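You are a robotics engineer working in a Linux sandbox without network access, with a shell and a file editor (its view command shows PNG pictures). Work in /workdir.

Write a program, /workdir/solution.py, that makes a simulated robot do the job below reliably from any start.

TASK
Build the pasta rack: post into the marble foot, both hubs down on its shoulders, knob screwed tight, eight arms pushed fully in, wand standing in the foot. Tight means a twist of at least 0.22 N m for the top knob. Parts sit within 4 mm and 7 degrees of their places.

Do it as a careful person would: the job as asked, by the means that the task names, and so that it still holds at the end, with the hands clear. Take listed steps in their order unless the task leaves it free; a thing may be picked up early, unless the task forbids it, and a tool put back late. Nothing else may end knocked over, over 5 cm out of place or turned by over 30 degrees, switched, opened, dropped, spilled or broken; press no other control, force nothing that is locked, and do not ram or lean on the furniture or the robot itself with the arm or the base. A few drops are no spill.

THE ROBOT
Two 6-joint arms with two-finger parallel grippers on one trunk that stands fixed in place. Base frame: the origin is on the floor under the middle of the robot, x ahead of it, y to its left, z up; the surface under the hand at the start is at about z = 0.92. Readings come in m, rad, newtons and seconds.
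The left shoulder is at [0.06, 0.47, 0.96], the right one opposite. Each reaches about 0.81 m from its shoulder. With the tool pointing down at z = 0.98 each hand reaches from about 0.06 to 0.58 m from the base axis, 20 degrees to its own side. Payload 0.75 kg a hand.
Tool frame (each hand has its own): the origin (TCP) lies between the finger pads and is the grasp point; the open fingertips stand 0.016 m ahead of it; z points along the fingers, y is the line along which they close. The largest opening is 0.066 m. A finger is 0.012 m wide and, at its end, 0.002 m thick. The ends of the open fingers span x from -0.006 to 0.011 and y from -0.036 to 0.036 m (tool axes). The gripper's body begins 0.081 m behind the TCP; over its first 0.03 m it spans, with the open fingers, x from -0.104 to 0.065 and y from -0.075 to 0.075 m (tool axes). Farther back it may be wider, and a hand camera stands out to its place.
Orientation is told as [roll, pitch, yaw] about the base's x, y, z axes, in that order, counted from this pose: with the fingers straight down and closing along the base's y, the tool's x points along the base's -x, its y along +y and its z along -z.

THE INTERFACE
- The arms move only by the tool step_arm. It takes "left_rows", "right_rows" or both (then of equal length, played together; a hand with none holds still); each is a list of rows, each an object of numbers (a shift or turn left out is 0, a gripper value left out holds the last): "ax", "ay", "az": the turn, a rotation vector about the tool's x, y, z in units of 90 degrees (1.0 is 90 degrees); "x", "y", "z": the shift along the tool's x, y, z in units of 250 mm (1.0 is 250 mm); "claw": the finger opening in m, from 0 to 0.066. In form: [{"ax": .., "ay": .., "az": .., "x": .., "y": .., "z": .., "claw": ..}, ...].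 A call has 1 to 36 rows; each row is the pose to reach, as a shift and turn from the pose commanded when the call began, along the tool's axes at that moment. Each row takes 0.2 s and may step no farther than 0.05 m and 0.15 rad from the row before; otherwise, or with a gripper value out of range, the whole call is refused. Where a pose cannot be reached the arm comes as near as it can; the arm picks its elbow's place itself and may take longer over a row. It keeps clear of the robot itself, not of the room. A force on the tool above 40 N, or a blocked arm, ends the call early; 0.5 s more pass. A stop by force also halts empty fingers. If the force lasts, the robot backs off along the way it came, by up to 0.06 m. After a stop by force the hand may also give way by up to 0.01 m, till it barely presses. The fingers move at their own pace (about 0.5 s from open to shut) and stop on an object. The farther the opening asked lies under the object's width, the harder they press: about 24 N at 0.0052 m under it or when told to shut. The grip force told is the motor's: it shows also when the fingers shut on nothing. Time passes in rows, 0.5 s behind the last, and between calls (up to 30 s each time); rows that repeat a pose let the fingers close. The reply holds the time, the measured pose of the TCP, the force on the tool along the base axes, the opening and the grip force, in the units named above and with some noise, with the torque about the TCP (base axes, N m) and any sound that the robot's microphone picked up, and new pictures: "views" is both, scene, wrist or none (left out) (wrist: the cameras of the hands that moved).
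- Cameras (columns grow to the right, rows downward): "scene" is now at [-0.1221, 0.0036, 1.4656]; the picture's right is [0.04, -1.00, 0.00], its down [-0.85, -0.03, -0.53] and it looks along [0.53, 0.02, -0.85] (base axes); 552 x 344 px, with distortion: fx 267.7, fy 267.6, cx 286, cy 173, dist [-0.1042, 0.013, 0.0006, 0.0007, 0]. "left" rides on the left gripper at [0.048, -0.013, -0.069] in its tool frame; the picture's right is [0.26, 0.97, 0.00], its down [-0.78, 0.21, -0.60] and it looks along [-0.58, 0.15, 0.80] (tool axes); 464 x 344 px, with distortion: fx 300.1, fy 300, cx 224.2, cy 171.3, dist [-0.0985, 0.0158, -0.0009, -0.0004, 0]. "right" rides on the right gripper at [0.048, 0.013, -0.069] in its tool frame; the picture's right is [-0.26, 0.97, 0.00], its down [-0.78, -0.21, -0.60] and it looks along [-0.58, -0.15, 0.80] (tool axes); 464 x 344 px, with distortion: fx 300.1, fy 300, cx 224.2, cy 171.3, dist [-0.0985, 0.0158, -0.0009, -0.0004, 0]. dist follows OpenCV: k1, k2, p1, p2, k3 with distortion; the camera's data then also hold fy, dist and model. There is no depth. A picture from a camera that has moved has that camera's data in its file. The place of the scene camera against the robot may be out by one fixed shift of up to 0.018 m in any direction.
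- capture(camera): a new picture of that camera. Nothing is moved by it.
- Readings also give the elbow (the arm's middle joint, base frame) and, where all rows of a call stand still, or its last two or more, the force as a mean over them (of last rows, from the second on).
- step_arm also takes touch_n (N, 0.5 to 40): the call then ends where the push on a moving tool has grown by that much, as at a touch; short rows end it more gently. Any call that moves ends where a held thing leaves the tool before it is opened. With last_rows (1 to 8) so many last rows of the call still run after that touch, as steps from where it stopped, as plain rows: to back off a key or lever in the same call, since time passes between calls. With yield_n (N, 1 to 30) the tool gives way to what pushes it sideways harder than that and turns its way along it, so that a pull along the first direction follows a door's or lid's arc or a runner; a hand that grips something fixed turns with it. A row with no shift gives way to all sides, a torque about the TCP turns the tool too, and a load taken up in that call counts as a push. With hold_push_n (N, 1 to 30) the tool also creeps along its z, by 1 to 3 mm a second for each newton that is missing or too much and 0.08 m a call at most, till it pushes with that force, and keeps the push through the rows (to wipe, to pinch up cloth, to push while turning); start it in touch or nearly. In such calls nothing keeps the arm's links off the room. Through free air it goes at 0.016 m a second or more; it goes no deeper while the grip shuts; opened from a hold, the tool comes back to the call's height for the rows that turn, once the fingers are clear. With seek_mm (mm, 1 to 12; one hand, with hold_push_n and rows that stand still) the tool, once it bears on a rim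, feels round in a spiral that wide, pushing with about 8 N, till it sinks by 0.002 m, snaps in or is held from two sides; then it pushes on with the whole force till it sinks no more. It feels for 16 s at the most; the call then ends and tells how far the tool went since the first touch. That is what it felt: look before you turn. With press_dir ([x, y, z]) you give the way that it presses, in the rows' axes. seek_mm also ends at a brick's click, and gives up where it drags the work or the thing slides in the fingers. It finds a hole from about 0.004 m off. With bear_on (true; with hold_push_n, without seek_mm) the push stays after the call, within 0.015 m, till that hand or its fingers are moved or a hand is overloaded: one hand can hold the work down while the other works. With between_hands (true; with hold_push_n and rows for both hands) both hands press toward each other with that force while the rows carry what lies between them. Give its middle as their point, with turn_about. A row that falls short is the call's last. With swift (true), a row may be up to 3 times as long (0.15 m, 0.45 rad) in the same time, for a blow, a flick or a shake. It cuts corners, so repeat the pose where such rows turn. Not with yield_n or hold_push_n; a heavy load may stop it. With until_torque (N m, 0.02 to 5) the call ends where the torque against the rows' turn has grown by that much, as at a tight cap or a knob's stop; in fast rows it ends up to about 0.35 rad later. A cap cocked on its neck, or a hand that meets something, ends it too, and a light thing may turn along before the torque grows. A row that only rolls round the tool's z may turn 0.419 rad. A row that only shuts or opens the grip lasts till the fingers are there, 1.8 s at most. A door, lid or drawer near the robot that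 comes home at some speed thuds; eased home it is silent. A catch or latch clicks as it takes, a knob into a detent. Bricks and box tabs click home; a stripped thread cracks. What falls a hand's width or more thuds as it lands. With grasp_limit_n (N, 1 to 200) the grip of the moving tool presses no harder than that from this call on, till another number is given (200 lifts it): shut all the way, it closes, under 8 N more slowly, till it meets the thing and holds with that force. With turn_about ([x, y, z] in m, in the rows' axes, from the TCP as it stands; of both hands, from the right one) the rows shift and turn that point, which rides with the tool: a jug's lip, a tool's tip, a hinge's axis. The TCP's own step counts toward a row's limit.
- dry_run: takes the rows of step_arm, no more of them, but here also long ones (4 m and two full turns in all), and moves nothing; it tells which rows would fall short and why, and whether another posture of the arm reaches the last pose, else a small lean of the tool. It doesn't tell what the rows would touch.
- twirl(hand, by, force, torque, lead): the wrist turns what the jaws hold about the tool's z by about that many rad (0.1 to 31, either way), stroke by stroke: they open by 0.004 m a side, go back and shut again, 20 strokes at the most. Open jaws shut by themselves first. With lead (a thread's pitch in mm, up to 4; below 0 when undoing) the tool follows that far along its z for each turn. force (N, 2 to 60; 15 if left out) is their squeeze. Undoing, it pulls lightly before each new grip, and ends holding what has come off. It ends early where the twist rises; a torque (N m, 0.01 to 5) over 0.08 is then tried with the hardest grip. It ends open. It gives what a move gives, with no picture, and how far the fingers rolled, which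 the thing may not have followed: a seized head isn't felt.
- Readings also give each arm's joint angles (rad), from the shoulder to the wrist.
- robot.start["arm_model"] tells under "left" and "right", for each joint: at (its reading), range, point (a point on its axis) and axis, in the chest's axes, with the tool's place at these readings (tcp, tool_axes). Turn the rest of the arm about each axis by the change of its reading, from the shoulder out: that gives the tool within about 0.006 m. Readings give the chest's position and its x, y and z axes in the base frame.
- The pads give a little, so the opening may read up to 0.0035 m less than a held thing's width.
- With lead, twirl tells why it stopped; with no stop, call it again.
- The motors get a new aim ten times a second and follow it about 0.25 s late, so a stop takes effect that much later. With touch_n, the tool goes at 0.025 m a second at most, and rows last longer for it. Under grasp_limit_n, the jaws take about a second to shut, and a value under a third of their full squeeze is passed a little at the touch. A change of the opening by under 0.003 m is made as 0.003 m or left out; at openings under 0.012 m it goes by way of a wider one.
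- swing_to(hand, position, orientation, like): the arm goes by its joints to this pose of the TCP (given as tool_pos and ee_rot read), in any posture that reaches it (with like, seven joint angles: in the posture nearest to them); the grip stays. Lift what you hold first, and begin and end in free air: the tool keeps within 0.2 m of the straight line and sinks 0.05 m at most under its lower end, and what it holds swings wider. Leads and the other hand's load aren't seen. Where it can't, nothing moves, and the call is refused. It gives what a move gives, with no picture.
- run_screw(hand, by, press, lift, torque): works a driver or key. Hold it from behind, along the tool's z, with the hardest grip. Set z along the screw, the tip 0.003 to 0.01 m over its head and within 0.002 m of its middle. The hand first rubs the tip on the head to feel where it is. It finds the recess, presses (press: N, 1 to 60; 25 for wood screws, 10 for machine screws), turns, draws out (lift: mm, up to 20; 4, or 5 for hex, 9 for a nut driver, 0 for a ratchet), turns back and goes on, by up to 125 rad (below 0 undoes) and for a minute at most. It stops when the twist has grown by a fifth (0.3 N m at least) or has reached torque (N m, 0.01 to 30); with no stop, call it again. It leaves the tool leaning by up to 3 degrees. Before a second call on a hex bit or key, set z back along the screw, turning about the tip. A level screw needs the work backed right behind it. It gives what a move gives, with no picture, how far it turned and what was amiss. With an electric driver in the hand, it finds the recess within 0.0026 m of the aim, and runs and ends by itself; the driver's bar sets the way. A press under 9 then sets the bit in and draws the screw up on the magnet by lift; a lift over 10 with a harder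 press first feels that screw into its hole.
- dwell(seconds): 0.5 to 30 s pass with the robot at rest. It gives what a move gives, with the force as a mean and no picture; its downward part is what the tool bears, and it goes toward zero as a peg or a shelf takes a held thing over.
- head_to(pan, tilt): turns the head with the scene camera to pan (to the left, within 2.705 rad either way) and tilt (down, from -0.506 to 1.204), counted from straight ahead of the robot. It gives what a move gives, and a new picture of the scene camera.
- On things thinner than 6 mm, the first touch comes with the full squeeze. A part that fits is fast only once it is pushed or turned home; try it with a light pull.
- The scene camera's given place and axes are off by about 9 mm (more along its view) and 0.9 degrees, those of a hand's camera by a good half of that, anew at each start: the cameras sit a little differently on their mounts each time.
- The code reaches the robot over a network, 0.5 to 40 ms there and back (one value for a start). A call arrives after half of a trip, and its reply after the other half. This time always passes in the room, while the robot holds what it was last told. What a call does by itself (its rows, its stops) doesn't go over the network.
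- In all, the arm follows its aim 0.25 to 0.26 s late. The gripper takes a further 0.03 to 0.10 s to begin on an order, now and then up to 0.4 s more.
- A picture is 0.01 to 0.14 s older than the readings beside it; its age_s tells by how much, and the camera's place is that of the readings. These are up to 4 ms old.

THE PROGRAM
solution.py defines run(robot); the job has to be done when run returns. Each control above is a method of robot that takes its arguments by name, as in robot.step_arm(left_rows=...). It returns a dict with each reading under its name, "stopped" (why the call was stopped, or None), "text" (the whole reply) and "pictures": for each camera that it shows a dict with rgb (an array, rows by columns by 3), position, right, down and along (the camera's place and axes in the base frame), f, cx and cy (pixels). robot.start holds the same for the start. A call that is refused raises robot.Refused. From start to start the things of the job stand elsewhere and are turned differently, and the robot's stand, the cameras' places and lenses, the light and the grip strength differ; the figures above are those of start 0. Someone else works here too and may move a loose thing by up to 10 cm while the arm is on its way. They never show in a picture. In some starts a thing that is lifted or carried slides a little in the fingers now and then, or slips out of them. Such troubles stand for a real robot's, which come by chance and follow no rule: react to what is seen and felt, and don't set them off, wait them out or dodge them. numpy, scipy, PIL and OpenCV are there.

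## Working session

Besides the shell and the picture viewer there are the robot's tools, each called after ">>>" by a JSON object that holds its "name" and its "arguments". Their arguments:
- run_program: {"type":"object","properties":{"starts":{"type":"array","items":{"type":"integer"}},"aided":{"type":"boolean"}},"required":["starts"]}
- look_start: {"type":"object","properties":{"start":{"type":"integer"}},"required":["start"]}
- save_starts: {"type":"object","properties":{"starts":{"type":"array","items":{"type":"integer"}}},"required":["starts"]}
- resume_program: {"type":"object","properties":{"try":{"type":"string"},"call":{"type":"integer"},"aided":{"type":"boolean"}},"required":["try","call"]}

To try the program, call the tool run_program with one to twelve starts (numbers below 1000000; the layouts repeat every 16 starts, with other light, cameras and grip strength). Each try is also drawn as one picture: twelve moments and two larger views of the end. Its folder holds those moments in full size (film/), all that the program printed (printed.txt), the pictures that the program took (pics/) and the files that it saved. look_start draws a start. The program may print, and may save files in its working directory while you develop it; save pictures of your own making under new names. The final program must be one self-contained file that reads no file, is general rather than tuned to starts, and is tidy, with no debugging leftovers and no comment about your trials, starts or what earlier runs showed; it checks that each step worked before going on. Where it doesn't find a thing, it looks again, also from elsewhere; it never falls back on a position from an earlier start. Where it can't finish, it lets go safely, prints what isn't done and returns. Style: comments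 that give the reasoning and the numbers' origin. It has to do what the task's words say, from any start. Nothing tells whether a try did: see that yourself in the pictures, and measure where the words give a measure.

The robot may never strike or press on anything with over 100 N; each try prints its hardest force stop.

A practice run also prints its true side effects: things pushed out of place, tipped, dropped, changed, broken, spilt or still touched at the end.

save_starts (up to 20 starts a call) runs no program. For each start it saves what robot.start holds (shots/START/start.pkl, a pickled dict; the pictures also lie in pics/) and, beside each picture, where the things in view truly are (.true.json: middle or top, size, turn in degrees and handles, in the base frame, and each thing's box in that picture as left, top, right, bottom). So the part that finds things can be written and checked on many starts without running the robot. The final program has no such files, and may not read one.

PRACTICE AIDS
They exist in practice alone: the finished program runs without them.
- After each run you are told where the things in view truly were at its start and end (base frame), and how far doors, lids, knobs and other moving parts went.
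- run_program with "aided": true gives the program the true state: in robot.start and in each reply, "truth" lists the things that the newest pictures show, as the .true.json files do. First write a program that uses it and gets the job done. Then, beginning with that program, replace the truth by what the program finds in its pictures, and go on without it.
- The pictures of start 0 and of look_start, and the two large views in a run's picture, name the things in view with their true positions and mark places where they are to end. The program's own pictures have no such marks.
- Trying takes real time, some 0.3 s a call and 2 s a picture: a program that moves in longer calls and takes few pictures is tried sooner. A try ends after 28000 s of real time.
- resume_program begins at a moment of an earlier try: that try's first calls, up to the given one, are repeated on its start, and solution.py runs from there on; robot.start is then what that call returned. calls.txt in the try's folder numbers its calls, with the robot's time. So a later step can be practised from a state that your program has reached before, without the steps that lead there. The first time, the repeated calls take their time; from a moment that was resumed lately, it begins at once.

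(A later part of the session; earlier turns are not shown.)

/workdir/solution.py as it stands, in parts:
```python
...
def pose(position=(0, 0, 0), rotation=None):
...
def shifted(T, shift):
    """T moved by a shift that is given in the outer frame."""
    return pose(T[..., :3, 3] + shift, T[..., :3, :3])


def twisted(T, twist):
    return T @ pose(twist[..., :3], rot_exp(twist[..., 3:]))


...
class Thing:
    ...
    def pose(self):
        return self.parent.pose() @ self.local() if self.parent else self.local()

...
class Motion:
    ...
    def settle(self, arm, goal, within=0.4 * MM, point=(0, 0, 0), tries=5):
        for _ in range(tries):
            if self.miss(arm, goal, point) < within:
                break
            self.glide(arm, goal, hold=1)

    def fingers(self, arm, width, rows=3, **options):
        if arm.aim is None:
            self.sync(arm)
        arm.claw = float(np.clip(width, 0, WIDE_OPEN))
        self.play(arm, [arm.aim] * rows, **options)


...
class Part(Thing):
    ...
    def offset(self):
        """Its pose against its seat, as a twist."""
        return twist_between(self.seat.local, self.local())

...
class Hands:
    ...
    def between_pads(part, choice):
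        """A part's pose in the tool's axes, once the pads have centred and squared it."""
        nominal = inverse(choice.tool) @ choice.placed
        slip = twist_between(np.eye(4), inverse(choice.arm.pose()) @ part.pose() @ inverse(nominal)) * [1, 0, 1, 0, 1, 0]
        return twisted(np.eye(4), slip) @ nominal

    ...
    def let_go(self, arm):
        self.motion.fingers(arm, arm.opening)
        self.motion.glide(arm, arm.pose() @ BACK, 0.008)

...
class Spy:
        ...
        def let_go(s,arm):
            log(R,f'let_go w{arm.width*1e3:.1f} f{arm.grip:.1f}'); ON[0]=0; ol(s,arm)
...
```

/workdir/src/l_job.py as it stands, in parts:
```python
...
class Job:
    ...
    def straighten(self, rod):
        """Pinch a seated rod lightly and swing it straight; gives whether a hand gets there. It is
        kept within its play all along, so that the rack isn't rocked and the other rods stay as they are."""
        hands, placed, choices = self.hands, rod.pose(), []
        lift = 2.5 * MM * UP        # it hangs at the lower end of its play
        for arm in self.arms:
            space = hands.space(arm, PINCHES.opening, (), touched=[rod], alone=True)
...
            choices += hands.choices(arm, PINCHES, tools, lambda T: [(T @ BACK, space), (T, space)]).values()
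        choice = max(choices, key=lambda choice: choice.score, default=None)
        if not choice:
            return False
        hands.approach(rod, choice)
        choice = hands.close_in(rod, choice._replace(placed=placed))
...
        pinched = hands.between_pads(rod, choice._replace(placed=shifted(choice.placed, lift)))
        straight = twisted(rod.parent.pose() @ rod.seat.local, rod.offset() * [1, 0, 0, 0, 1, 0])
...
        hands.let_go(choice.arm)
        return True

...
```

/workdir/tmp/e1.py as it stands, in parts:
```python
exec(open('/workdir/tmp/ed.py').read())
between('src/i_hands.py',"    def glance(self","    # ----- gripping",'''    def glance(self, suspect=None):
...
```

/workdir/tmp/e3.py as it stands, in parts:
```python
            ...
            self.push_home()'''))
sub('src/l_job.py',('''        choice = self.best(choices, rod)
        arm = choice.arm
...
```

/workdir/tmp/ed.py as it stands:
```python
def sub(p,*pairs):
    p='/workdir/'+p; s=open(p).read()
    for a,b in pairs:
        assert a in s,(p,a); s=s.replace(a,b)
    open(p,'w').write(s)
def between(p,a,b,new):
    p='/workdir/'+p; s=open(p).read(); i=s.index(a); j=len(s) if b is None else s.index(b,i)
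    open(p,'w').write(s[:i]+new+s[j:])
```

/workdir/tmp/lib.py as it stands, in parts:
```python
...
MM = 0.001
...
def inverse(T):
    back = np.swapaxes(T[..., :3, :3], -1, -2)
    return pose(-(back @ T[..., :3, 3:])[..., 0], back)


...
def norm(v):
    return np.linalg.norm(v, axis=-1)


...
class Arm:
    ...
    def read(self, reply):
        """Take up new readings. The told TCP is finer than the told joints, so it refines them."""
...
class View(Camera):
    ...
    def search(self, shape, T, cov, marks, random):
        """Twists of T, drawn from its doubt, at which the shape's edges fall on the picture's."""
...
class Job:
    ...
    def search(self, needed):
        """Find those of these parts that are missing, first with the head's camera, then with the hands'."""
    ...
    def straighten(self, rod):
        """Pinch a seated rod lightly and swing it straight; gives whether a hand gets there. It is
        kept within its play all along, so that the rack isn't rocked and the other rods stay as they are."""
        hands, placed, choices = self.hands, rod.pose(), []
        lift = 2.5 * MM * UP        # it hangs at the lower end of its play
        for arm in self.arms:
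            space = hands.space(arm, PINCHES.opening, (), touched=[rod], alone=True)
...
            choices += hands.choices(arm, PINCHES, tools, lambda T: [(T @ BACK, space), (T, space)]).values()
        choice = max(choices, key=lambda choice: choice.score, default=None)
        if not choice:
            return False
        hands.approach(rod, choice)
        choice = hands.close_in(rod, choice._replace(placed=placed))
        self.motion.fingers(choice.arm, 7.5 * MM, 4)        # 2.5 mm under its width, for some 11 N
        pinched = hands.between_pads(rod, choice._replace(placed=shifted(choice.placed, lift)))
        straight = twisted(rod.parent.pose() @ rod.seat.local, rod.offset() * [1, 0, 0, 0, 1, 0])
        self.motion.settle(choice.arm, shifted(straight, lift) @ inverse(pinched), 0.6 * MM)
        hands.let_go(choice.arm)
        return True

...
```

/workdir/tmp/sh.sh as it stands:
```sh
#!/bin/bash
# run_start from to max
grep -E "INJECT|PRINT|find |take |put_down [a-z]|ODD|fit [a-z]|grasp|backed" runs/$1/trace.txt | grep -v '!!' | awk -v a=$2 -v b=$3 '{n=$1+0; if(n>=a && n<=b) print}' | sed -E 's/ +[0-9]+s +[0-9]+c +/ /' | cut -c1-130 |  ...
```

```bash
cd /workdir; python3 - <<'E'
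exec(open('tmp/ed.py').read())
sub('src/l_job.py',('''7.5 * MM, 4)        # 2.5 mm under its width, for some 11 N''','''6.5 * MM, 4)        # 3.5 mm under its width, for half the full squeeze'''),
('''@ inverse(pinched), 0.6 * MM)''','''@ inverse(pinched), 1.2 * MM, tries=3)'''))
E
sed -n '/def sits/,/def go_home/p' src/l_job.py; python3 tmp/fin.py 028; diff -rq src tmp/src_026
```

```text
    def sits(self, part, height=0.0):
        """Look whether a part is down to this height in its seat, well within the task's 4 mm and 7
        degrees. A look may take something behind the part for its end, so it takes two to say no."""
        hands, seat, near = self.hands, part.seat, self.arm_at(part.centre())
        low, half = min(part.offset()[2], height), seat.gates[0] / 2
        noes = []
        for eye, where, doubt in ((near, low, 2 * MM), (near, low + 2 * MM, 3 * MM), (hands.other(near), half, half)):
            part.lodge(seat, where, doubt)
            shown = part in hands.watch(eye, part, seat.parent, part.centre(), 0.7 * MM, anew=where > low)
            if shown and hands.belief.cov[part.slot, part.slot][2, 2] < (1.5 * MM) ** 2:
                if part.offset()[2] < height + 2.5 * MM and norm(part.offset()[3:5]) < 6 * DEG:
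                    return True
                noes.append(part.offset()[2])
                if len(noes) == 2:
                    return False
        part.lodge(seat, max(noes, default=low), 2 * MM)
        if not noes:
            part.sought = True
            raise Stuck(f'the {part.name} does not show in its seat')
        return False

    def inspect(self):
        """Each push has jolted the rods that were in before, so see that all are still in place.

        A rod has 3.3 degrees of play in its hole. It hangs down by that, which puts its middle
        3.4 mm low; to stay within the task's 4 mm, it must not point sideways as well."""
        touched = True
        while touched:
            touched = False
            for rod in sorted(self.kit.rods, key=lambda rod: heading(rod.pose()[:3, 2])):
                if not self.sits(rod):
                    raise Stuck(f'the {rod.name} has come out a little')
                rod.home = True
                if abs(rod.offset()[1]) > 1.5 * MM and self.straightened[rod] < 3:
                    self.straightened[rod] += 1
                    touched |= self.straighten(rod)

    def straighten(self, rod):
        """Pinch a seated rod lightly and swing it straight; gives whether a hand gets there. It is
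        kept within its play all along, so that the rack isn't rocked and the other rods stay as they are."""
        hands, placed, choices = self.hands, rod.pose(), []
        lift = 2.5 * MM * UP        # it hangs at the lower end of its play
        for arm in self.arms:
            space = hands.space(arm, PINCHES.opening, (), touched=[rod], alone=True)
            tools = shifted(placed @ spins(24)[:, None] @ PINCHES.poses, lift)
            choices += hands.choices(arm, PINCHES, tools, lambda T: [(T @ BACK, space), (T, space)]).values()
        choice = max(choices, key=lambda choice: choice.score, default=None)
        if not choice:
            return False
        hands.approach(rod, choice)
        choice = hands.close_in(rod, choice._replace(placed=placed))
        self.motion.fingers(choice.arm, 6.5 * MM, 4)        # 3.5 mm under its width, for half the full squeeze
        pinched = hands.between_pads(rod, choice._replace(placed=shifted(choice.placed, lift)))
        straight = twisted(rod.parent.pose() @ rod.seat.local, rod.offset() * [1, 0, 0, 0, 1, 0])
        self.motion.settle(choice.arm, shifted(straight, lift) @ inverse(pinched), 1.2 * MM, tries=3)
        hands.let_go(choice.arm)
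        return True

    def go_home(self):
71 [180, 0] d83/+0.4/-4/y+0 d83/+1.8/-4/y+2 d83/-0.4/-3/y+0 d83/-0.9/-3/y-1 p83/+0.8/-3/y+1 p83/+0.8/-3/y+2 p83/-0.2/-3/y-1 p83/-1.2/-4/y-1
Files src/h_parts.py and tmp/src_026/h_parts.py differ
Files src/i_hands.py and tmp/src_026/i_hands.py differ
Files src/l_job.py and tmp/src_026/l_job.py differ
```

```bash
cd /workdir; python3 - <<'E'
exec(open('tmp/ed.py').read())
between('src/l_job.py','        self.motion.fingers(choice.arm, 6.5 * MM, 4)','        return True\n\n    def go_home','''        try:
            self.motion.fingers(choice.arm, 6.5 * MM, 4)        # 3.5 mm under its width, for half the full squeeze
            pinched = hands.between_pads(rod, choice._replace(placed=shifted(choice.placed, lift)))
            straight = twisted(rod.parent.pose() @ rod.seat.local, rod.offset() * [1, 0, 0, 0, 1, 0])
            self.motion.settle(choice.arm, shifted(straight, lift) @ inverse(pinched), 1.2 * MM, tries=3)
        finally:
            hands.let_go(choice.arm)
''')
E
python3 build.py full; python3 -c "import ast;ast.parse(open('solution.py').read())"; cp -r src tmp/src_029
```

```text
(no output)
```

>>> {"name": "run_program", "arguments": {"starts": [74,75,76,77,78,79,80,81,82,83,84,85], "aided": true}}

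```text
start 74: the program ran to its end; ended at 2362 s after 1321 calls; force stops 0; side effects: none; picture: runs/029_start74/film.png
truly, at the start (base frame, m): marble foot middle [0.434, -0.027, 0.937], turned 2.0 degrees; rack post middle [0.312, 0.305, 0.933], turned 96.0 degrees; pale hub middle [0.44, 0.281, 0.935], turned 150.0 degrees; dark hub middle [0.422, 0.17, 0.935], turned 117.0 degrees; rack arm middle [0.439, -0.198, 0.941], turned -13.0 degrees; rack arm middle [0.432, -0.23, 0.941], turned -13.0 degrees; rack arm middle [0.424, -0.262, 0.941], turned -13.0 degrees; rack arm middle [0.417, -0.294, 0.941], turned -13.0 degrees; rack arm middle [0.409, -0.326, 0.941], turned -13.0 degrees; rack arm middle [0.402, -0.358, 0.941], turned -13.0 degrees; rack arm middle [0.394, -0.391, 0.941], turned -13.0 degrees; rack arm middle [0.387, -0.423, 0.941], turned -13.0 degrees; red wand middle [0.372, -0.453, 0.941], turned -103.0 degrees; top knob middle [0.496, 0.42, 0.939], turned 4.0 degrees; notched rest middle [0.409, -0.327, 0.93], turned -103.0 degrees; water jug middle [0.62, -0.32, 1.0], turned -90.0 degrees
truly, at the end (base frame, m): marble foot middle [0.434, -0.027, 0.937], turned 2.0 degrees; rack post middle [0.434, -0.027, 1.091], turned 93.0 degrees; pale hub middle [0.434, -0.026, 1.162], turned -88.0 degrees; dark hub middle [0.434, -0.027, 1.227], turned -132.0 degrees; rack arm middle [0.49, 0.034, 1.224], turned -133.0 degrees; rack arm middle [0.516, -0.024, 1.159], turned 2.0 degrees; rack arm middle [0.43, 0.056, 1.159], turned 93.0 degrees; rack arm middle [0.495, -0.082, 1.224], turned -43.0 degrees; rack arm middle [0.373, 0.029, 1.224], turned -42.0 degrees; rack arm middle [0.434, -0.109, 1.159], turned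 90.0 degrees; rack arm middle [0.351, -0.03, 1.159], turned -177.0 degrees; rack arm middle [0.378, -0.087, 1.224], turned -133.0 degrees; red wand middle [0.491, -0.077, 1.009], turned -78.0 degrees; top knob middle [0.434, -0.027, 1.261], turned -125.0 degrees; notched rest middle [0.409, -0.326, 0.93], turned -103.0 degrees; tumbler middle [0.58, -0.46, 0.968], turned 176.0 degrees
truly, parts that move: peninsula top drawer slides from 0 (shut) to 395 (open) mm: 0 at the start, 0 to 0 on the way, 0 at the end; kitchen scale tare button slides from 0 (shut) to 2 (open) mm: -0 at the start, -0 to -0 on the way, -0 at the end; nutcracker lever turns from -4 (shut) to 100 (open) degrees: 100 at the start, 100 to 100 on the way, 100 at the end
The knob held against 0.38 N m.
calls 1321 pictures 216 sim 2362s cpu 192s wall 3019s

start 75: the program ran to its end; ended at 2535 s after 1441 calls; force stops 0; side effects: none; picture: runs/029_start75/film.png
truly, at the start (base frame, m): marble foot middle [0.417, 0.018, 0.937], turned -106.0 degrees; rack post middle [0.284, 0.304, 0.933], turned 90.0 degrees; pale hub middle [0.451, 0.511, 0.935], turned -52.0 degrees; dark hub middle [0.456, 0.208, 0.935], turned 13.0 degrees; rack arm middle [0.375, -0.126, 0.941], turned 7.0 degrees; rack arm middle [0.379, -0.159, 0.941], turned 7.0 degrees; rack arm middle [0.383, -0.191, 0.941], turned 7.0 degrees; rack arm middle [0.388, -0.224, 0.941], turned 7.0 degrees; rack arm middle [0.392, -0.257, 0.941], turned 7.0 degrees; rack arm middle [0.396, -0.289, 0.941], turned 7.0 degrees; rack arm middle [0.4, -0.322, 0.941], turned 7.0 degrees; rack arm middle [0.404, -0.355, 0.941], turned 7.0 degrees; red wand middle [0.401, -0.389, 0.941], turned -83.0 degrees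; top knob middle [0.368, 0.299, 0.939], turned 79.0 degrees; notched rest middle [0.392, -0.258, 0.93], turned -83.0 degrees; walnut middle [0.58, 0.12, 0.951], turned -168.0 degrees
truly, at the end (base frame, m): marble foot middle [0.417, 0.018, 0.937], turned -107.0 degrees; rack post middle [0.417, 0.018, 1.091], turned 163.0 degrees; pale hub middle [0.417, 0.018, 1.162], turned -107.0 degrees; dark hub middle [0.417, 0.018, 1.227], turned 28.0 degrees; rack arm middle [0.49, 0.056, 1.224], turned 28.0 degrees; rack arm middle [0.441, 0.097, 1.159], turned -107.0 degrees; rack arm middle [0.379, 0.091, 1.224], turned -63.0 degrees; rack arm middle [0.457, -0.055, 1.224], turned 119.0 degrees; rack arm middle [0.338, 0.043, 1.159], turned -17.0 degrees; rack arm middle [0.394, -0.063, 1.158], turned 74.0 degrees; rack arm middle [0.345, -0.022, 1.224], turned 29.0 degrees; red wand middle [0.352, -0.016, 1.008], turned -90.0 degrees; top knob middle [0.417, 0.018, 1.261], turned 107.0 degrees; notched rest middle [0.392, -0.257, 0.93], turned -83.0 degrees; teapot lid middle [0.156, -0.83, 1.049], turned -180.0 degrees; tumbler middle [0.58, -0.46, 0.968], turned 176.0 degrees
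truly, parts that move: kitchen scale tare button slides from 0 (shut) to 2 (open) mm: -0 at the start, -0 to -0 on the way, -0 at the end; nutcracker lever turns from -4 (shut) to 100 (open) degrees: 100 at the start, 100 to 100 on the way, 100 at the end; peninsula top drawer slides from 0 (shut) to 395 (open) mm: 0 at the start, 0 to 0 on the way, 0 at the end
Setback: the dark hub is not where it was.
The knob held against 0.39 N m.
calls 1441 pictures 250 sim 2536s cpu 222s wall 3139s

start 76: the program ran to its end; ended at 3011 s after 1700 calls; force stops 0; side effects: none; picture: runs/029_start76/film.png
truly, at the start (base frame, m): marble foot middle [0.463, -0.023, 0.937], turned 82.0 degrees; rack post middle [0.364, 0.267, 0.933], turned 83.0 degrees; pale hub middle [0.527, 0.442, 0.935], turned 54.0 degrees; dark hub middle [0.458, 0.308, 0.935], turned 95.0 degrees; rack arm middle [0.421, -0.219, 0.941], turned 2.0 degrees; rack arm middle [0.422, -0.252, 0.941], turned 2.0 degrees; rack arm middle [0.424, -0.285, 0.941], turned 2.0 degrees; rack arm middle [0.425, -0.318, 0.941], turned 2.0 degrees; rack arm middle [0.427, -0.351, 0.941], turned 2.0 degrees; rack arm middle [0.428, -0.384, 0.941], turned 2.0 degrees; rack arm middle [0.429, -0.417, 0.941], turned 2.0 degrees; rack arm middle [0.431, -0.45, 0.941], turned 2.0 degrees; red wand middle [0.425, -0.483, 0.941], turned -88.0 degrees; top knob middle [0.45, 0.133, 0.939], turned 82.0 degrees; notched rest middle [0.427, -0.352, 0.93], turned -88.0 degrees; water jug middle [0.67, -0.37, 1.0], turned -90.0 degrees
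truly, at the end (base frame, m): marble foot middle [0.463, -0.023, 0.937], turned 82.0 degrees; rack post middle [0.463, -0.023, 1.091], turned 81.0 degrees; pale hub middle [0.462, -0.023, 1.162], turned 81.0 degrees; dark hub middle [0.463, -0.023, 1.227], turned -144.0 degrees; rack arm middle [0.531, 0.024, 1.223], turned -145.0 degrees; rack arm middle [0.475, 0.06, 1.158], turned -98.0 degrees; rack arm middle [0.544, -0.038, 1.159], turned -11.0 degrees; rack arm middle [0.415, 0.044, 1.223], turned 125.0 degrees; rack arm middle [0.51, -0.092, 1.223], turned -56.0 degrees; rack arm middle [0.381, -0.01, 1.158], turned -9.0 degrees; rack arm middle [0.45, -0.106, 1.159], turned 82.0 degrees; rack arm middle [0.396, -0.072, 1.224], turned 36.0 degrees; red wand middle [0.521, 0.021, 1.008], turned -1.0 degrees; top knob middle [0.463, -0.023, 1.261], turned 25.0 degrees; notched rest middle [0.427, -0.351, 0.93], turned -88.0 degrees; teapot lid middle [0.206, -0.88, 1.049], turned -180.0 degrees
truly, parts that move: kitchen scale tare button slides from 0 (shut) to 2 (open) mm: -0 at the start, -0 to -0 on the way, -0 at the end; peninsula top drawer slides from 0 (shut) to 395 (open) mm: 0 at the start, 0 to 0 on the way, 0 at the end
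The knob held against 0.36 N m.
calls 1700 pictures 307 sim 3011s cpu 273s wall 3671s

start 77: the program ran to its end; ended at 2738 s after 1478 calls; force stops 0; side effects: none; picture: runs/029_start77/film.png
truly, at the start (base frame, m): marble foot middle [0.374, -0.008, 0.937], turned 50.0 degrees; rack post middle [0.31, 0.296, 0.933], turned 91.0 degrees; pale hub middle [0.472, 0.341, 0.935], turned -56.0 degrees; dark hub middle [0.472, 0.198, 0.935], turned 172.0 degrees; rack arm middle [0.337, -0.189, 0.941], turned 2.0 degrees; rack arm middle [0.338, -0.222, 0.941], turned 2.0 degrees; rack arm middle [0.339, -0.255, 0.941], turned 2.0 degrees; rack arm middle [0.34, -0.288, 0.941], turned 2.0 degrees; rack arm middle [0.341, -0.321, 0.941], turned 2.0 degrees; rack arm middle [0.342, -0.354, 0.941], turned 2.0 degrees; rack arm middle [0.343, -0.387, 0.941], turned 2.0 degrees; rack arm middle [0.344, -0.42, 0.941], turned 2.0 degrees; red wand middle [0.338, -0.453, 0.941], turned -88.0 degrees; top knob middle [0.62, 0.459, 0.939], turned -32.0 degrees; notched rest middle [0.341, -0.322, 0.93], turned -88.0 degrees; water jug middle [0.62, -0.32, 1.0], turned -90.0 degrees
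truly, at the end (base frame, m): marble foot middle [0.374, -0.008, 0.937], turned 50.0 degrees; rack post middle [0.374, -0.008, 1.091], turned 140.0 degrees; pale hub middle [0.374, -0.008, 1.162], turned -131.0 degrees; dark hub middle [0.373, -0.008, 1.227], turned 4.0 degrees; rack arm middle [0.429, 0.054, 1.159], turned -132.0 degrees; rack arm middle [0.367, 0.074, 1.224], turned 94.0 degrees; rack arm middle [0.436, -0.063, 1.159], turned -42.0 degrees; rack arm middle [0.311, 0.047, 1.159], turned 138.0 degrees; rack arm middle [0.38, -0.091, 1.224], turned 94.0 degrees; rack arm middle [0.291, -0.015, 1.225], turned 4.0 degrees; rack arm middle [0.321, -0.072, 1.159], turned 50.0 degrees; red wand middle [0.447, -0.001, 1.008], turned -42.0 degrees; top knob middle [0.374, -0.008, 1.261], turned -142.0 degrees; notched rest middle [0.341, -0.319, 0.93], turned -88.0 degrees; tumbler middle [0.58, -0.46, 0.968], turned 176.0 degrees; cup middle [0.584, -0.59, 0.957], turned 180.0 degrees
truly, parts that move: kitchen scale tare button slides from 0 (shut) to 2 (open) mm: -0 at the start, -0 to -0 on the way, -0 at the end; peninsula top drawer slides from 0 (shut) to 395 (open) mm: 0 at the start, 0 to 0 on the way, 0 at the end
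The knob held against 0.46 N m.
Setback: the wand has turned in the fingers.
calls 1478 pictures 254 sim 2738s cpu 232s wall 3414s

start 78: the program ran to its end; ended at 2387 s after 1267 calls; force stops 0; side effects: none; picture: runs/029_start78/film.png
truly, at the start (base frame, m): marble foot middle [0.409, -0.042, 0.937], turned -93.0 degrees; rack post middle [0.361, 0.233, 0.933], turned 98.0 degrees; pale hub middle [0.471, 0.086, 0.935], turned 93.0 degrees; dark hub middle [0.496, 0.426, 0.935], turned -22.0 degrees; rack arm middle [0.397, -0.217, 0.941], turned -5.0 degrees; rack arm middle [0.394, -0.25, 0.941], turned -5.0 degrees; rack arm middle [0.391, -0.283, 0.941], turned -5.0 degrees; rack arm middle [0.387, -0.316, 0.941], turned -5.0 degrees; rack arm middle [0.384, -0.349, 0.941], turned -5.0 degrees; rack arm middle [0.381, -0.381, 0.941], turned -5.0 degrees; rack arm middle [0.378, -0.414, 0.941], turned -5.0 degrees; rack arm middle [0.375, -0.447, 0.941], turned -5.0 degrees; red wand middle [0.364, -0.479, 0.941], turned -95.0 degrees; top knob middle [0.548, 0.174, 0.939], turned -87.0 degrees; notched rest middle [0.384, -0.35, 0.93], turned -95.0 degrees; nutcracker middle [0.735, 0.5, 0.946], turned -90.0 degrees
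truly, at the end (base frame, m): marble foot middle [0.409, -0.042, 0.937], turned -93.0 degrees; rack post middle [0.409, -0.042, 1.091], turned 86.0 degrees; pale hub middle [0.41, -0.042, 1.162], turned -4.0 degrees; dark hub middle [0.41, -0.042, 1.227], turned -140.0 degrees; rack arm middle [0.473, 0.011, 1.224], turned -140.0 degrees; rack arm middle [0.416, 0.041, 1.158], turned 86.0 degrees; rack arm middle [0.492, -0.047, 1.159], turned 177.0 degrees; rack arm middle [0.355, 0.02, 1.225], turned 131.0 degrees; rack arm middle [0.464, -0.105, 1.224], turned -49.0 degrees; rack arm middle [0.327, -0.036, 1.159], turned -4.0 degrees; rack arm middle [0.404, -0.125, 1.158], turned -94.0 degrees; rack arm middle [0.347, -0.097, 1.224], turned -138.0 degrees; red wand middle [0.354, -0.091, 1.008], turned -64.0 degrees; top knob middle [0.409, -0.042, 1.261], turned -152.0 degrees; notched rest middle [0.384, -0.348, 0.93], turned -95.0 degrees; teapot lid middle [0.206, -0.88, 1.049], turned -180.0 degrees
truly, parts that move: peninsula top drawer slides from 0 (shut) to 395 (open) mm: 0 at the start, 0 to 0 on the way, 0 at the end; kitchen scale tare button slides from 0 (shut) to 2 (open) mm: -0 at the start, -0 to -0 on the way, -0 at the end
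Setback: the knob is not where it was.
The knob held against 0.36 N m.
Setback: no free way for the right arm.
calls 1267 pictures 223 sim 2387s cpu 227s wall 2926s

start 79: the program ran to its end; ended at 2371 s after 1319 calls; force stops 0; side effects: none; picture: runs/029_start79/film.png
truly, at the start (base frame, m): marble foot middle [0.406, -0.002, 0.937], turned -101.0 degrees; rack post middle [0.34, 0.273, 0.933], turned 92.0 degrees; pale hub middle [0.488, 0.448, 0.935], turned -124.0 degrees; dark hub middle [0.419, 0.209, 0.935], turned 146.0 degrees; rack arm middle [0.436, -0.193, 0.941], turned -5.0 degrees; rack arm middle [0.433, -0.226, 0.941], turned -5.0 degrees; rack arm middle [0.431, -0.259, 0.941], turned -5.0 degrees; rack arm middle [0.428, -0.292, 0.941], turned -5.0 degrees; rack arm middle [0.425, -0.325, 0.941], turned -5.0 degrees; rack arm middle [0.422, -0.358, 0.941], turned -5.0 degrees; rack arm middle [0.419, -0.391, 0.941], turned -5.0 degrees; rack arm middle [0.417, -0.424, 0.941], turned -5.0 degrees; red wand middle [0.406, -0.456, 0.941], turned -95.0 degrees; top knob middle [0.284, 0.3, 0.939], turned 5.0 degrees; notched rest middle [0.425, -0.326, 0.93], turned -95.0 degrees; water jug middle [0.62, -0.32, 1.0], turned -90.0 degrees
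truly, at the end (base frame, m): marble foot middle [0.406, -0.002, 0.937], turned -101.0 degrees; rack post middle [0.406, -0.002, 1.091], turned 78.0 degrees; pale hub middle [0.406, -0.002, 1.162], turned 78.0 degrees; dark hub middle [0.406, -0.002, 1.227], turned -147.0 degrees; rack arm middle [0.475, 0.043, 1.224], turned -147.0 degrees; rack arm middle [0.423, 0.079, 1.159], turned 78.0 degrees; rack arm middle [0.487, -0.019, 1.158], turned 168.0 degrees; rack arm middle [0.36, 0.067, 1.223], turned 123.0 degrees; rack arm middle [0.452, -0.071, 1.224], turned -56.0 degrees; rack arm middle [0.325, 0.015, 1.16], turned -12.0 degrees; rack arm middle [0.389, -0.083, 1.159], turned 78.0 degrees; rack arm middle [0.337, -0.048, 1.224], turned 34.0 degrees; red wand middle [0.342, -0.043, 1.009], turned -48.0 degrees; top knob middle [0.406, -0.002, 1.261], turned -62.0 degrees; notched rest middle [0.425, -0.326, 0.93], turned -95.0 degrees; tumbler middle [0.58, -0.46, 0.968], turned 176.0 degrees
truly, parts that move: kitchen scale tare button slides from 0 (shut) to 2 (open) mm: -0 at the start, -0 to -0 on the way, -0 at the end; peninsula top drawer slides from 0 (shut) to 395 (open) mm: 0 at the start, 0 to 0 on the way, 0 at the end
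The knob held against 0.60 N m.
calls 1319 pictures 237 sim 2371s cpu 196s wall 2933s

start 80: the program ran to its end; ended at 2310 s after 1301 calls; force stops 0; side effects: none; picture: runs/029_start80/film.png
truly, at the start (base frame, m): marble foot middle [0.381, 0.0, 0.937], turned 16.0 degrees; rack post middle [0.311, 0.324, 0.933], turned 93.0 degrees; pale hub middle [0.433, 0.272, 0.935], turned 66.0 degrees; dark hub middle [0.415, 0.155, 0.935], turned -67.0 degrees; rack arm middle [0.354, -0.142, 0.941], turned 12.0 degrees; rack arm middle [0.36, -0.175, 0.941], turned 12.0 degrees; rack arm middle [0.367, -0.207, 0.941], turned 12.0 degrees; rack arm middle [0.373, -0.239, 0.941], turned 12.0 degrees; rack arm middle [0.38, -0.272, 0.941], turned 12.0 degrees; rack arm middle [0.387, -0.304, 0.941], turned 12.0 degrees; rack arm middle [0.393, -0.336, 0.941], turned 12.0 degrees; rack arm middle [0.4, -0.369, 0.941], turned 12.0 degrees; red wand middle [0.399, -0.402, 0.941], turned -78.0 degrees; top knob middle [0.378, 0.397, 0.939], turned 126.0 degrees; notched rest middle [0.38, -0.273, 0.93], turned -78.0 degrees; water jug middle [0.62, -0.32, 1.0], turned -90.0 degrees
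truly, at the end (base frame, m): marble foot middle [0.381, 0.0, 0.937], turned 16.0 degrees; rack post middle [0.381, 0.0, 1.091], turned 106.0 degrees; pale hub middle [0.381, 0.0, 1.162], turned -163.0 degrees; dark hub middle [0.381, 0.0, 1.227], turned 151.0 degrees; rack arm middle [0.422, 0.072, 1.224], turned 61.0 degrees; rack arm middle [0.461, 0.023, 1.159], turned -164.0 degrees; rack arm middle [0.358, 0.079, 1.159], turned -74.0 degrees; rack arm middle [0.453, -0.041, 1.225], turned -30.0 degrees; rack arm middle [0.309, 0.041, 1.224], turned -31.0 degrees; rack arm middle [0.405, -0.079, 1.158], turned 107.0 degrees; rack arm middle [0.302, -0.024, 1.159], turned -163.0 degrees; rack arm middle [0.34, -0.073, 1.223], turned 61.0 degrees; red wand middle [0.448, -0.033, 1.009], turned 28.0 degrees; top knob middle [0.381, 0.0, 1.261], turned 155.0 degrees; notched rest middle [0.38, -0.271, 0.93], turned -78.0 degrees; tumbler middle [0.58, -0.46, 0.968], turned 176.0 degrees
truly, parts that move: kitchen scale tare button slides from 0 (shut) to 2 (open) mm: -0 at the start, -0 to -0 on the way, -0 at the end; peninsula top drawer slides from 0 (shut) to 395 (open) mm: 0 at the start, 0 to 0 on the way, 0 at the end
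The knob held against 0.37 N m.
calls 1301 pictures 223 sim 2310s cpu 195s wall 2950s

start 81: the program ran to its end; ended at 2312 s after 1331 calls; force stops 0; side effects: none; picture: runs/029_start81/film.png
truly, at the start (base frame, m): marble foot middle [0.426, -0.01, 0.937], turned 66.0 degrees; rack post middle [0.329, 0.286, 0.933], turned 88.0 degrees; pale hub middle [0.415, 0.229, 0.935], turned 22.0 degrees; dark hub middle [0.429, 0.347, 0.935], turned 53.0 degrees; rack arm middle [0.386, -0.184, 0.941], turned -2.0 degrees; rack arm middle [0.384, -0.217, 0.941], turned -2.0 degrees; rack arm middle [0.383, -0.25, 0.941], turned -2.0 degrees; rack arm middle [0.382, -0.283, 0.941], turned -2.0 degrees; rack arm middle [0.381, -0.316, 0.941], turned -2.0 degrees; rack arm middle [0.379, -0.349, 0.941], turned -2.0 degrees; rack arm middle [0.378, -0.382, 0.941], turned -2.0 degrees; rack arm middle [0.377, -0.415, 0.941], turned -2.0 degrees; red wand middle [0.368, -0.447, 0.941], turned -92.0 degrees; top knob middle [0.487, 0.132, 0.939], turned -75.0 degrees; notched rest middle [0.381, -0.317, 0.93], turned -92.0 degrees; water jug middle [0.62, -0.32, 1.0], turned -90.0 degrees
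truly, at the end (base frame, m): marble foot middle [0.426, -0.01, 0.937], turned 66.0 degrees; rack post middle [0.426, -0.01, 1.091], turned 156.0 degrees; pale hub middle [0.426, -0.01, 1.162], turned -114.0 degrees; dark hub middle [0.426, -0.01, 1.227], turned -161.0 degrees; rack arm middle [0.459, 0.065, 1.159], turned 66.0 degrees; rack arm middle [0.505, 0.019, 1.223], turned -160.0 degrees; rack arm middle [0.398, 0.068, 1.224], turned 110.0 degrees; rack arm middle [0.502, -0.043, 1.159], turned -24.0 degrees; rack arm middle [0.35, 0.023, 1.159], turned -24.0 degrees; rack arm middle [0.453, -0.088, 1.224], turned 109.0 degrees; rack arm middle [0.347, -0.037, 1.224], turned -161.0 degrees; rack arm middle [0.391, -0.085, 1.159], turned 65.0 degrees; red wand middle [0.494, 0.017, 1.008], turned 93.0 degrees; top knob middle [0.426, -0.01, 1.261], turned -132.0 degrees; notched rest middle [0.381, -0.316, 0.93], turned -92.0 degrees; tumbler middle [0.58, -0.46, 0.968], turned 176.0 degrees
truly, parts that move: kitchen scale tare button slides from 0 (shut) to 2 (open) mm: -0 at the start, -0 to -0 on the way, -0 at the end; peninsula top drawer slides from 0 (shut) to 395 (open) mm: 0 at the start, 0 to 0 on the way, 0 at the end
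The knob held against 0.35 N m.
calls 1331 pictures 219 sim 2312s cpu 191s wall 2959s

start 82: the program ran to its end; ended at 2727 s after 1495 calls; force stops 0; side effects: none; picture: runs/029_start82/film.png
truly, at the start (base frame, m): marble foot middle [0.43, -0.031, 0.937], turned -97.0 degrees; rack post middle [0.34, 0.305, 0.933], turned 91.0 degrees; pale hub middle [0.534, 0.288, 0.935], turned 118.0 degrees; dark hub middle [0.453, 0.123, 0.935], turned -26.0 degrees; rack arm middle [0.44, -0.158, 0.941], turned 5.0 degrees; rack arm middle [0.443, -0.191, 0.941], turned 5.0 degrees; rack arm middle [0.445, -0.224, 0.941], turned 5.0 degrees; rack arm middle [0.448, -0.257, 0.941], turned 5.0 degrees; rack arm middle [0.451, -0.29, 0.941], turned 5.0 degrees; rack arm middle [0.453, -0.323, 0.941], turned 5.0 degrees; rack arm middle [0.456, -0.356, 0.941], turned 5.0 degrees; rack arm middle [0.459, -0.388, 0.941], turned 5.0 degrees; red wand middle [0.454, -0.422, 0.941], turned -85.0 degrees; top knob middle [0.4, 0.45, 0.939], turned -165.0 degrees; notched rest middle [0.451, -0.291, 0.93], turned -85.0 degrees; water jug middle [0.67, -0.32, 1.0], turned -90.0 degrees
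truly, at the end (base frame, m): marble foot middle [0.43, -0.031, 0.937], turned -97.0 degrees; rack post middle [0.43, -0.031, 1.091], turned 83.0 degrees; pale hub middle [0.429, -0.032, 1.162], turned 82.0 degrees; dark hub middle [0.43, -0.031, 1.227], turned -142.0 degrees; rack arm middle [0.495, 0.019, 1.223], turned 37.0 degrees; rack arm middle [0.441, 0.051, 1.158], turned -98.0 degrees; rack arm middle [0.512, -0.045, 1.158], turned -9.0 degrees; rack arm middle [0.379, 0.034, 1.224], turned -52.0 degrees; rack arm middle [0.482, -0.096, 1.223], turned -51.0 degrees; rack arm middle [0.348, -0.018, 1.159], turned 171.0 degrees; rack arm middle [0.419, -0.113, 1.159], turned 82.0 degrees; rack arm middle [0.364, -0.081, 1.223], turned 37.0 degrees; red wand middle [0.372, -0.077, 1.008], turned 137.0 degrees; top knob middle [0.43, -0.031, 1.261], turned 22.0 degrees; notched rest middle [0.451, -0.29, 0.93], turned -85.0 degrees; teapot middle [0.21, -0.83, 0.979], turned 180.0 degrees
truly, parts that move: kitchen scale tare button slides from 0 (shut) to 2 (open) mm: -0 at the start, -0 to -0 on the way, -0 at the end; peninsula top drawer slides from 0 (shut) to 395 (open) mm: 0 at the start, 0 to 0 on the way, 0 at the end
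The knob held against 0.57 N m.
Setback: the rod 8 has come out a little.
calls 1495 pictures 274 sim 2727s cpu 239s wall 3462s

start 83: the program ran to its end; ended at 2473 s after 1364 calls; force stops 0; side effects: none; picture: runs/029_start83/film.png
truly, at the start (base frame, m): marble foot middle [0.398, -0.013, 0.937], turned 94.0 degrees; rack post middle [0.297, 0.311, 0.933], turned 93.0 degrees; pale hub middle [0.384, 0.218, 0.935], turned -87.0 degrees; dark hub middle [0.488, 0.145, 0.935], turned -85.0 degrees; rack arm middle [0.327, -0.145, 0.941], turned 14.0 degrees; rack arm middle [0.335, -0.177, 0.941], turned 14.0 degrees; rack arm middle [0.343, -0.209, 0.941], turned 14.0 degrees; rack arm middle [0.351, -0.241, 0.941], turned 14.0 degrees; rack arm middle [0.358, -0.273, 0.941], turned 14.0 degrees; rack arm middle [0.366, -0.305, 0.941], turned 14.0 degrees; rack arm middle [0.374, -0.337, 0.941], turned 14.0 degrees; rack arm middle [0.382, -0.369, 0.941], turned 14.0 degrees; red wand middle [0.383, -0.403, 0.941], turned -76.0 degrees; top knob middle [0.407, 0.318, 0.939], turned -77.0 degrees; notched rest middle [0.359, -0.274, 0.93], turned -76.0 degrees; water jug middle [0.62, -0.32, 1.0], turned -90.0 degrees
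truly, at the end (base frame, m): marble foot middle [0.398, -0.013, 0.937], turned 94.0 degrees; rack post middle [0.398, -0.012, 1.091], turned 94.0 degrees; pale hub middle [0.398, -0.012, 1.162], turned -176.0 degrees; dark hub middle [0.398, -0.012, 1.227], turned -133.0 degrees; rack arm middle [0.456, 0.047, 1.224], turned 46.0 degrees; rack arm middle [0.481, -0.007, 1.159], turned -176.0 degrees; rack arm middle [0.391, 0.071, 1.158], turned -85.0 degrees; rack arm middle [0.459, -0.069, 1.223], turned -43.0 degrees; rack arm middle [0.337, 0.043, 1.223], turned 138.0 degrees; rack arm middle [0.404, -0.094, 1.159], turned 94.0 degrees; rack arm middle [0.316, -0.019, 1.159], turned -175.0 degrees; rack arm middle [0.342, -0.073, 1.224], turned -133.0 degrees; red wand middle [0.446, 0.043, 1.008], turned 34.0 degrees; top knob middle [0.398, -0.012, 1.261], turned -175.0 degrees; notched rest middle [0.359, -0.273, 0.93], turned -76.0 degrees; tumbler middle [0.58, -0.46, 0.968], turned 176.0 degrees
truly, parts that move: kitchen scale tare button slides from 0 (shut) to 2 (open) mm: -0 at the start, -0 to -0 on the way, -0 at the end; peninsula top drawer slides from 0 (shut) to 395 (open) mm: 0 at the start, 0 to 0 on the way, 0 at the end; peninsula second drawer slides from 0 (shut) to 395 (open) mm: 0 at the start, 0 to 0 on the way, 0 at the end
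The knob held against 0.32 N m.
Setback: no grip to put the rod 1 in with.
calls 1364 pictures 229 sim 2473s cpu 222s wall 3136s

start 84: the program ran to its end; ended at 2284 s after 1242 calls; force stops 0; side effects: none; picture: runs/029_start84/film.png
truly, at the start (base frame, m): marble foot middle [0.379, 0.002, 0.937], turned 97.0 degrees; rack post middle [0.319, 0.319, 0.933], turned 85.0 degrees; pale hub middle [0.486, 0.302, 0.935], turned 163.0 degrees; dark hub middle [0.482, 0.173, 0.935], turned -100.0 degrees; rack arm middle [0.38, -0.155, 0.941], turned 7.0 degrees; rack arm middle [0.384, -0.187, 0.941], turned 7.0 degrees; rack arm middle [0.388, -0.22, 0.941], turned 7.0 degrees; rack arm middle [0.392, -0.253, 0.941], turned 7.0 degrees; rack arm middle [0.396, -0.286, 0.941], turned 7.0 degrees; rack arm middle [0.4, -0.318, 0.941], turned 7.0 degrees; rack arm middle [0.405, -0.351, 0.941], turned 7.0 degrees; rack arm middle [0.409, -0.384, 0.941], turned 7.0 degrees; red wand middle [0.406, -0.418, 0.941], turned -83.0 degrees; top knob middle [0.43, 0.398, 0.939], turned -128.0 degrees; notched rest middle [0.396, -0.287, 0.93], turned -83.0 degrees; water jug middle [0.62, -0.32, 1.0], turned -90.0 degrees
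truly, at the end (base frame, m): marble foot middle [0.379, 0.002, 0.937], turned 97.0 degrees; rack post middle [0.38, 0.003, 1.091], turned 98.0 degrees; pale hub middle [0.379, 0.003, 1.162], turned 8.0 degrees; dark hub middle [0.379, 0.002, 1.227], turned 143.0 degrees; rack arm middle [0.43, 0.068, 1.224], turned -127.0 degrees; rack arm middle [0.367, 0.085, 1.158], turned -82.0 degrees; rack arm middle [0.446, -0.048, 1.223], turned -37.0 degrees; rack arm middle [0.314, 0.054, 1.223], turned 141.0 degrees; rack arm middle [0.391, -0.079, 1.159], turned 98.0 degrees; rack arm middle [0.298, -0.008, 1.159], turned 8.0 degrees; rack arm middle [0.33, -0.064, 1.223], turned -126.0 degrees; red wand middle [0.422, 0.063, 1.009], turned 35.0 degrees; top knob middle [0.38, 0.003, 1.261], turned -120.0 degrees; notched rest middle [0.397, -0.286, 0.93], turned -83.0 degrees; tumbler middle [0.58, -0.46, 0.968], turned 176.0 degrees; cup middle [0.584, -0.59, 0.957], turned 180.0 degrees
truly, parts that move: kitchen scale tare button slides from 0 (shut) to 2 (open) mm: -0 at the start, -0 to -0 on the way, -0 at the end; nutcracker lever turns from -4 (shut) to 100 (open) degrees: 100 at the start, 100 to 100 on the way, 100 at the end; peninsula top drawer slides from 0 (shut) to 395 (open) mm: 0 at the start, 0 to 0 on the way, 0 at the end; peninsula second drawer slides from 0 (shut) to 395 (open) mm: 0 at the start, 0 to 0 on the way, 0 at the end
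The knob held against 0.38 N m.
calls 1242 pictures 209 sim 2284s cpu 180s wall 2872s

start 85: the program ran to its end; ended at 2821 s after 1585 calls; force stops 0; side effects: none; picture: runs/029_start85/film.png
truly, at the start (base frame, m): marble foot middle [0.403, 0.007, 0.937], turned -155.0 degrees; rack post middle [0.289, 0.315, 0.933], turned 88.0 degrees; pale hub middle [0.473, 0.335, 0.935], turned 13.0 degrees; dark hub middle [0.383, 0.193, 0.935], turned 69.0 degrees; rack arm middle [0.419, -0.201, 0.941], turned -5.0 degrees; rack arm middle [0.416, -0.234, 0.941], turned -5.0 degrees; rack arm middle [0.413, -0.267, 0.941], turned -5.0 degrees; rack arm middle [0.41, -0.3, 0.941], turned -5.0 degrees; rack arm middle [0.407, -0.333, 0.941], turned -5.0 degrees; rack arm middle [0.404, -0.366, 0.941], turned -5.0 degrees; rack arm middle [0.402, -0.398, 0.941], turned -5.0 degrees; rack arm middle [0.399, -0.431, 0.941], turned -5.0 degrees; red wand middle [0.388, -0.463, 0.941], turned -95.0 degrees; top knob middle [0.476, 0.436, 0.939], turned -114.0 degrees; notched rest middle [0.407, -0.334, 0.93], turned -95.0 degrees; water jug middle [0.62, -0.32, 1.0], turned -90.0 degrees
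truly, at the end (base frame, m): marble foot middle [0.403, 0.007, 0.937], turned -155.0 degrees; rack post middle [0.403, 0.007, 1.091], turned 114.0 degrees; pale hub middle [0.403, 0.007, 1.162], turned 24.0 degrees; dark hub middle [0.403, 0.007, 1.227], turned 69.0 degrees; rack arm middle [0.479, 0.041, 1.159], turned 25.0 degrees; rack arm middle [0.433, 0.084, 1.224], turned 69.0 degrees; rack arm middle [0.481, -0.022, 1.224], turned -20.0 degrees; rack arm middle [0.37, 0.083, 1.159], turned 114.0 degrees; rack arm middle [0.437, -0.069, 1.158], turned 114.0 degrees; rack arm middle [0.326, 0.036, 1.223], turned -21.0 degrees; rack arm middle [0.373, -0.07, 1.223], turned 69.0 degrees; rack arm middle [0.328, -0.026, 1.159], turned -157.0 degrees; red wand middle [0.335, 0.033, 1.008], turned -103.0 degrees; top knob middle [0.403, 0.007, 1.261], turned 119.0 degrees; notched rest middle [0.407, -0.332, 0.93], turned -95.0 degrees; tumbler middle [0.58, -0.46, 0.968], turned 176.0 degrees
truly, parts that move: kitchen scale tare button slides from 0 (shut) to 2 (open) mm: -0 at the start, -0 to -0 on the way, -0 at the end; nutcracker lever turns from -4 (shut) to 100 (open) degrees: 100 at the start, 100 to 100 on the way, 100 at the end; peninsula top drawer slides from 0 (shut) to 395 (open) mm: 0 at the start, 0 to 0 on the way, 0 at the end
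The knob held against 0.42 N m.
calls 1585 pictures 277 sim 2821s cpu 259s wall 3619s
```

```bash
cd /workdir; cat > tmp/fin2.py <<'E'
"""Final rod offsets, merging the truth of the last looks (a rod may be hidden in the very last one)."""
import json,sys,glob,re,numpy as np
for f in sorted(glob.glob(f'/workdir/runs/{sys.argv[1]}_start*/truth.jsonl'),key=lambda f:int(re.search(r'start(\d+)',f)[1])):
    rods=[]
    for l in open(f).read().splitlines()[:-15:-1]:
        n,ts=json.loads(l); hubs=[t for t in ts if 'hub' in t[0]]
        for t in ts:
            if t[0]=='rack arm' and len(hubs)==2 and all(np.linalg.norm(np.array(t[1])-r[0])>0.03 for r in rods):
                h=min(hubs,key=lambda h:abs(h[1][2]-t[1][2])); d=(np.array(t[1])-h[1])*1e3
                rods.append((np.array(t[1]),np.hypot(*d[:2]),(t[2]-h[2]+45)%90-45,d[2]))
    a=np.array([r[1:] for r in rods]); tr=open(f.replace('truth.jsonl','trace.txt')).read()
    last=re.findall(r'sits rod \d -> True \[(.*)\]',tr)[-8:]; b=np.array([[float(x) for x in s.split()] for s in last])
    print(re.search(r'start(\d+)',f)[1],len(rods),'rods r',a[:,0].min().round(1),a[:,0].max().round(1),'yaw max',abs(a[:,1]).max(),'drop',a[:,2].min().round(),'| seen side max',abs(b[:,1]).max(),'out max',b[:,2].max(),'| straightened',tr.count(' straighten rod'))
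E
python3 tmp/fin2.py 029; grep -h "SHORT\|ODD\|CRASH" runs/029_*/trace.txt | cut -c1-200 | head
```

```text
74 8 rods r 82.0 83.1 yaw max 2.0 drop -3.0 | seen side max 1.4 out max 1.5 | straightened 2
75 8 rods r 82.3 84.2 yaw max 1.0 drop -4.0 | seen side max 1.4 out max 1.6 | straightened 5
76 8 rods r 82.0 84.0 yaw max 2.0 drop -4.0 | seen side max 0.9 out max 2.5 | straightened 8
77 8 rods r 82.2 83.6 yaw max 1.0 drop -3.0 | seen side max 1.4 out max 1.4 | straightened 2
78 8 rods r 82.2 83.6 yaw max 2.0 drop -4.0 | seen side max 1.2 out max 1.6 | straightened 2
79 8 rods r 82.4 82.9 yaw max 1.0 drop -4.0 | seen side max 1.2 out max 1.1 | straightened 6
80 8 rods r 82.3 83.7 yaw max 2.0 drop -4.0 | seen side max 1.3 out max 2.2 | straightened 5
81 8 rods r 81.9 84.2 yaw max 1.0 drop -4.0 | seen side max 1.4 out max 1.6 | straightened 3
82 8 rods r 81.6 84.0 yaw max 1.0 drop -4.0 | seen side max 1.2 out max 2.1 | straightened 7
83 8 rods r 82.1 83.5 yaw max 1.0 drop -4.0 | seen side max 1.4 out max 1.1 | straightened 2
84 8 rods r 81.7 83.7 yaw max 2.0 drop -4.0 | seen side max 1.5 out max 2.0 | straightened 1
85 8 rods r 81.9 83.3 yaw max 1.0 drop -4.0 | seen side max 1.0 out max 1.8 | straightened 5
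```

```bash
cd /workdir; for s in 76 82; do echo "== $s"; n=$(grep -n " inspect" runs/029_start$s/trace.txt | head -1 | cut -d: -f1); awk -v n=$n 'NR>=n' runs/029_start$s/trace.txt | grep -E "sits|straighten|push_again|PRINT" | sed -E 's/ +[0-9]+s +[0-9]+c / /; s/ +/ /g; s/sits rod (.) -> True \[ ?[-0-9.]+ ([-0-9.]+) ([-0-9.]+).*/r\1:\2,\3/; s/^ ?[0-9]+ //; s/straighten rod /*S/' | tr '\n' ' ' | cut -c1-1500; echo; done; echo; bash tmp/sh.sh 029_start83 660 790 24
```

```text
== 76
r8:1.7,-0. *S8 r7:-3.2,0.9 *S7 r5:-1.5,1.2 r3:-2.2,0.1 *S3 r1:-1.1,1.4 r2:-0.4,2.3 r4:-0.2,1.1 r6:-0.6,1. r8:1.1,0.8 r7:-2.7,0.9 *S7 r5:-0.8,0.6 r3:-2.5,1.1 *S3 r1:-0.6,2.4 r2:1.1,2. r4:-0.1,0.7 r6:0.2,0.7 r8:1.8,0.7 *S8 r7:0.8,1.3 r5:-0.9,1.6 r3:-1.8,0.8 *S3 r1:-0.5,1.5 r2:0.9,2.3 r4:-0.5,-2.6 r6:-0.2,1.3 r8:2.8,0.9 *S8 r7:-0.2,0.7 r5:-1.1,1.2 r3:-2.1,-2.5 r1:-0.4,-2. r2:0.7,2.3 r4:-0.5,0.5 r6:0.1,1.2 r8:0.7,0.9 r7:0.4,-0.6 r5:-0.8,1. r3:-0.9,1.6 r1:-0.6,1.5 r2:0.8,2.5 r4:-0.5,1.1 r6:-0.4,0.1 PRINT calls 1700 pictures 307 sim 3011s cpu 273s wall 3671s 

== 82
r8:3.3,0.8 *S8 r7:1.5,-0.2 r5:1.3,1. r3:-1.6,1.9 *S3 r1:1.8,1.3 *S1 r2:-2.,-1.5 *S2 r4:1.2,1.4 r6:-0.7,0.7 r8:-0.5,0.9 r7:1.7,1.1 *S7 r5:1.8,0.4 *S5 r3:-1.4,2. r1:-0.4,1. r2:-0.3,1.7 r4:0.3,1.5 r6:-1.3,0.5 r8:-0.6,0.8 r7:0.5,0.9 r5:1.,1.2 r3:-0.5,2.3 r1:-0.1,1. r2:-0.,1.5 r4:0.3,0.8 r6:-1.7,1.4 *S6 sits rod 8 -> False [ 3.6 -0.9 3.1 1.2 3.7 0. ] PRINT Setback: the rod 8 has come out a little. r8:-0.5,0.6 r8:-0.5,1.1 r7:0.4,0.6 r5:1.,0.6 r3:-0.9,1.2 r1:-0.2,0.8 r2:-0.,2.1 r4:0.5,0.8 r6:-1.2,0.4 PRINT calls 1495 pictures 274 sim 2727s cpu 239s wall 3462s 


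 664 grasp rod 1 <right w10 g25 s3.0> -> None w9.6 f25
 665 put_down rod 1 [..]
 670 PRINT Setback: no grip to put the rod 1 in with.
 672 fit rod 1 @dark hub:47
 672 take rod 1 <right w10 g24 s3.1>
 681 grasp rod 1 <right w10 g24 s3.1> -> None w9.6 f26
 698 grasp rod 1 <left w10 g45 s2.4> -> None w9.2 f25
 777 fit rod 2 @pale hub:4
 777 take rod 2 <right w10 g38 s2.5>
 786 grasp rod 2 <right w10 g38 s2.5> -> None w9.6 f25
```

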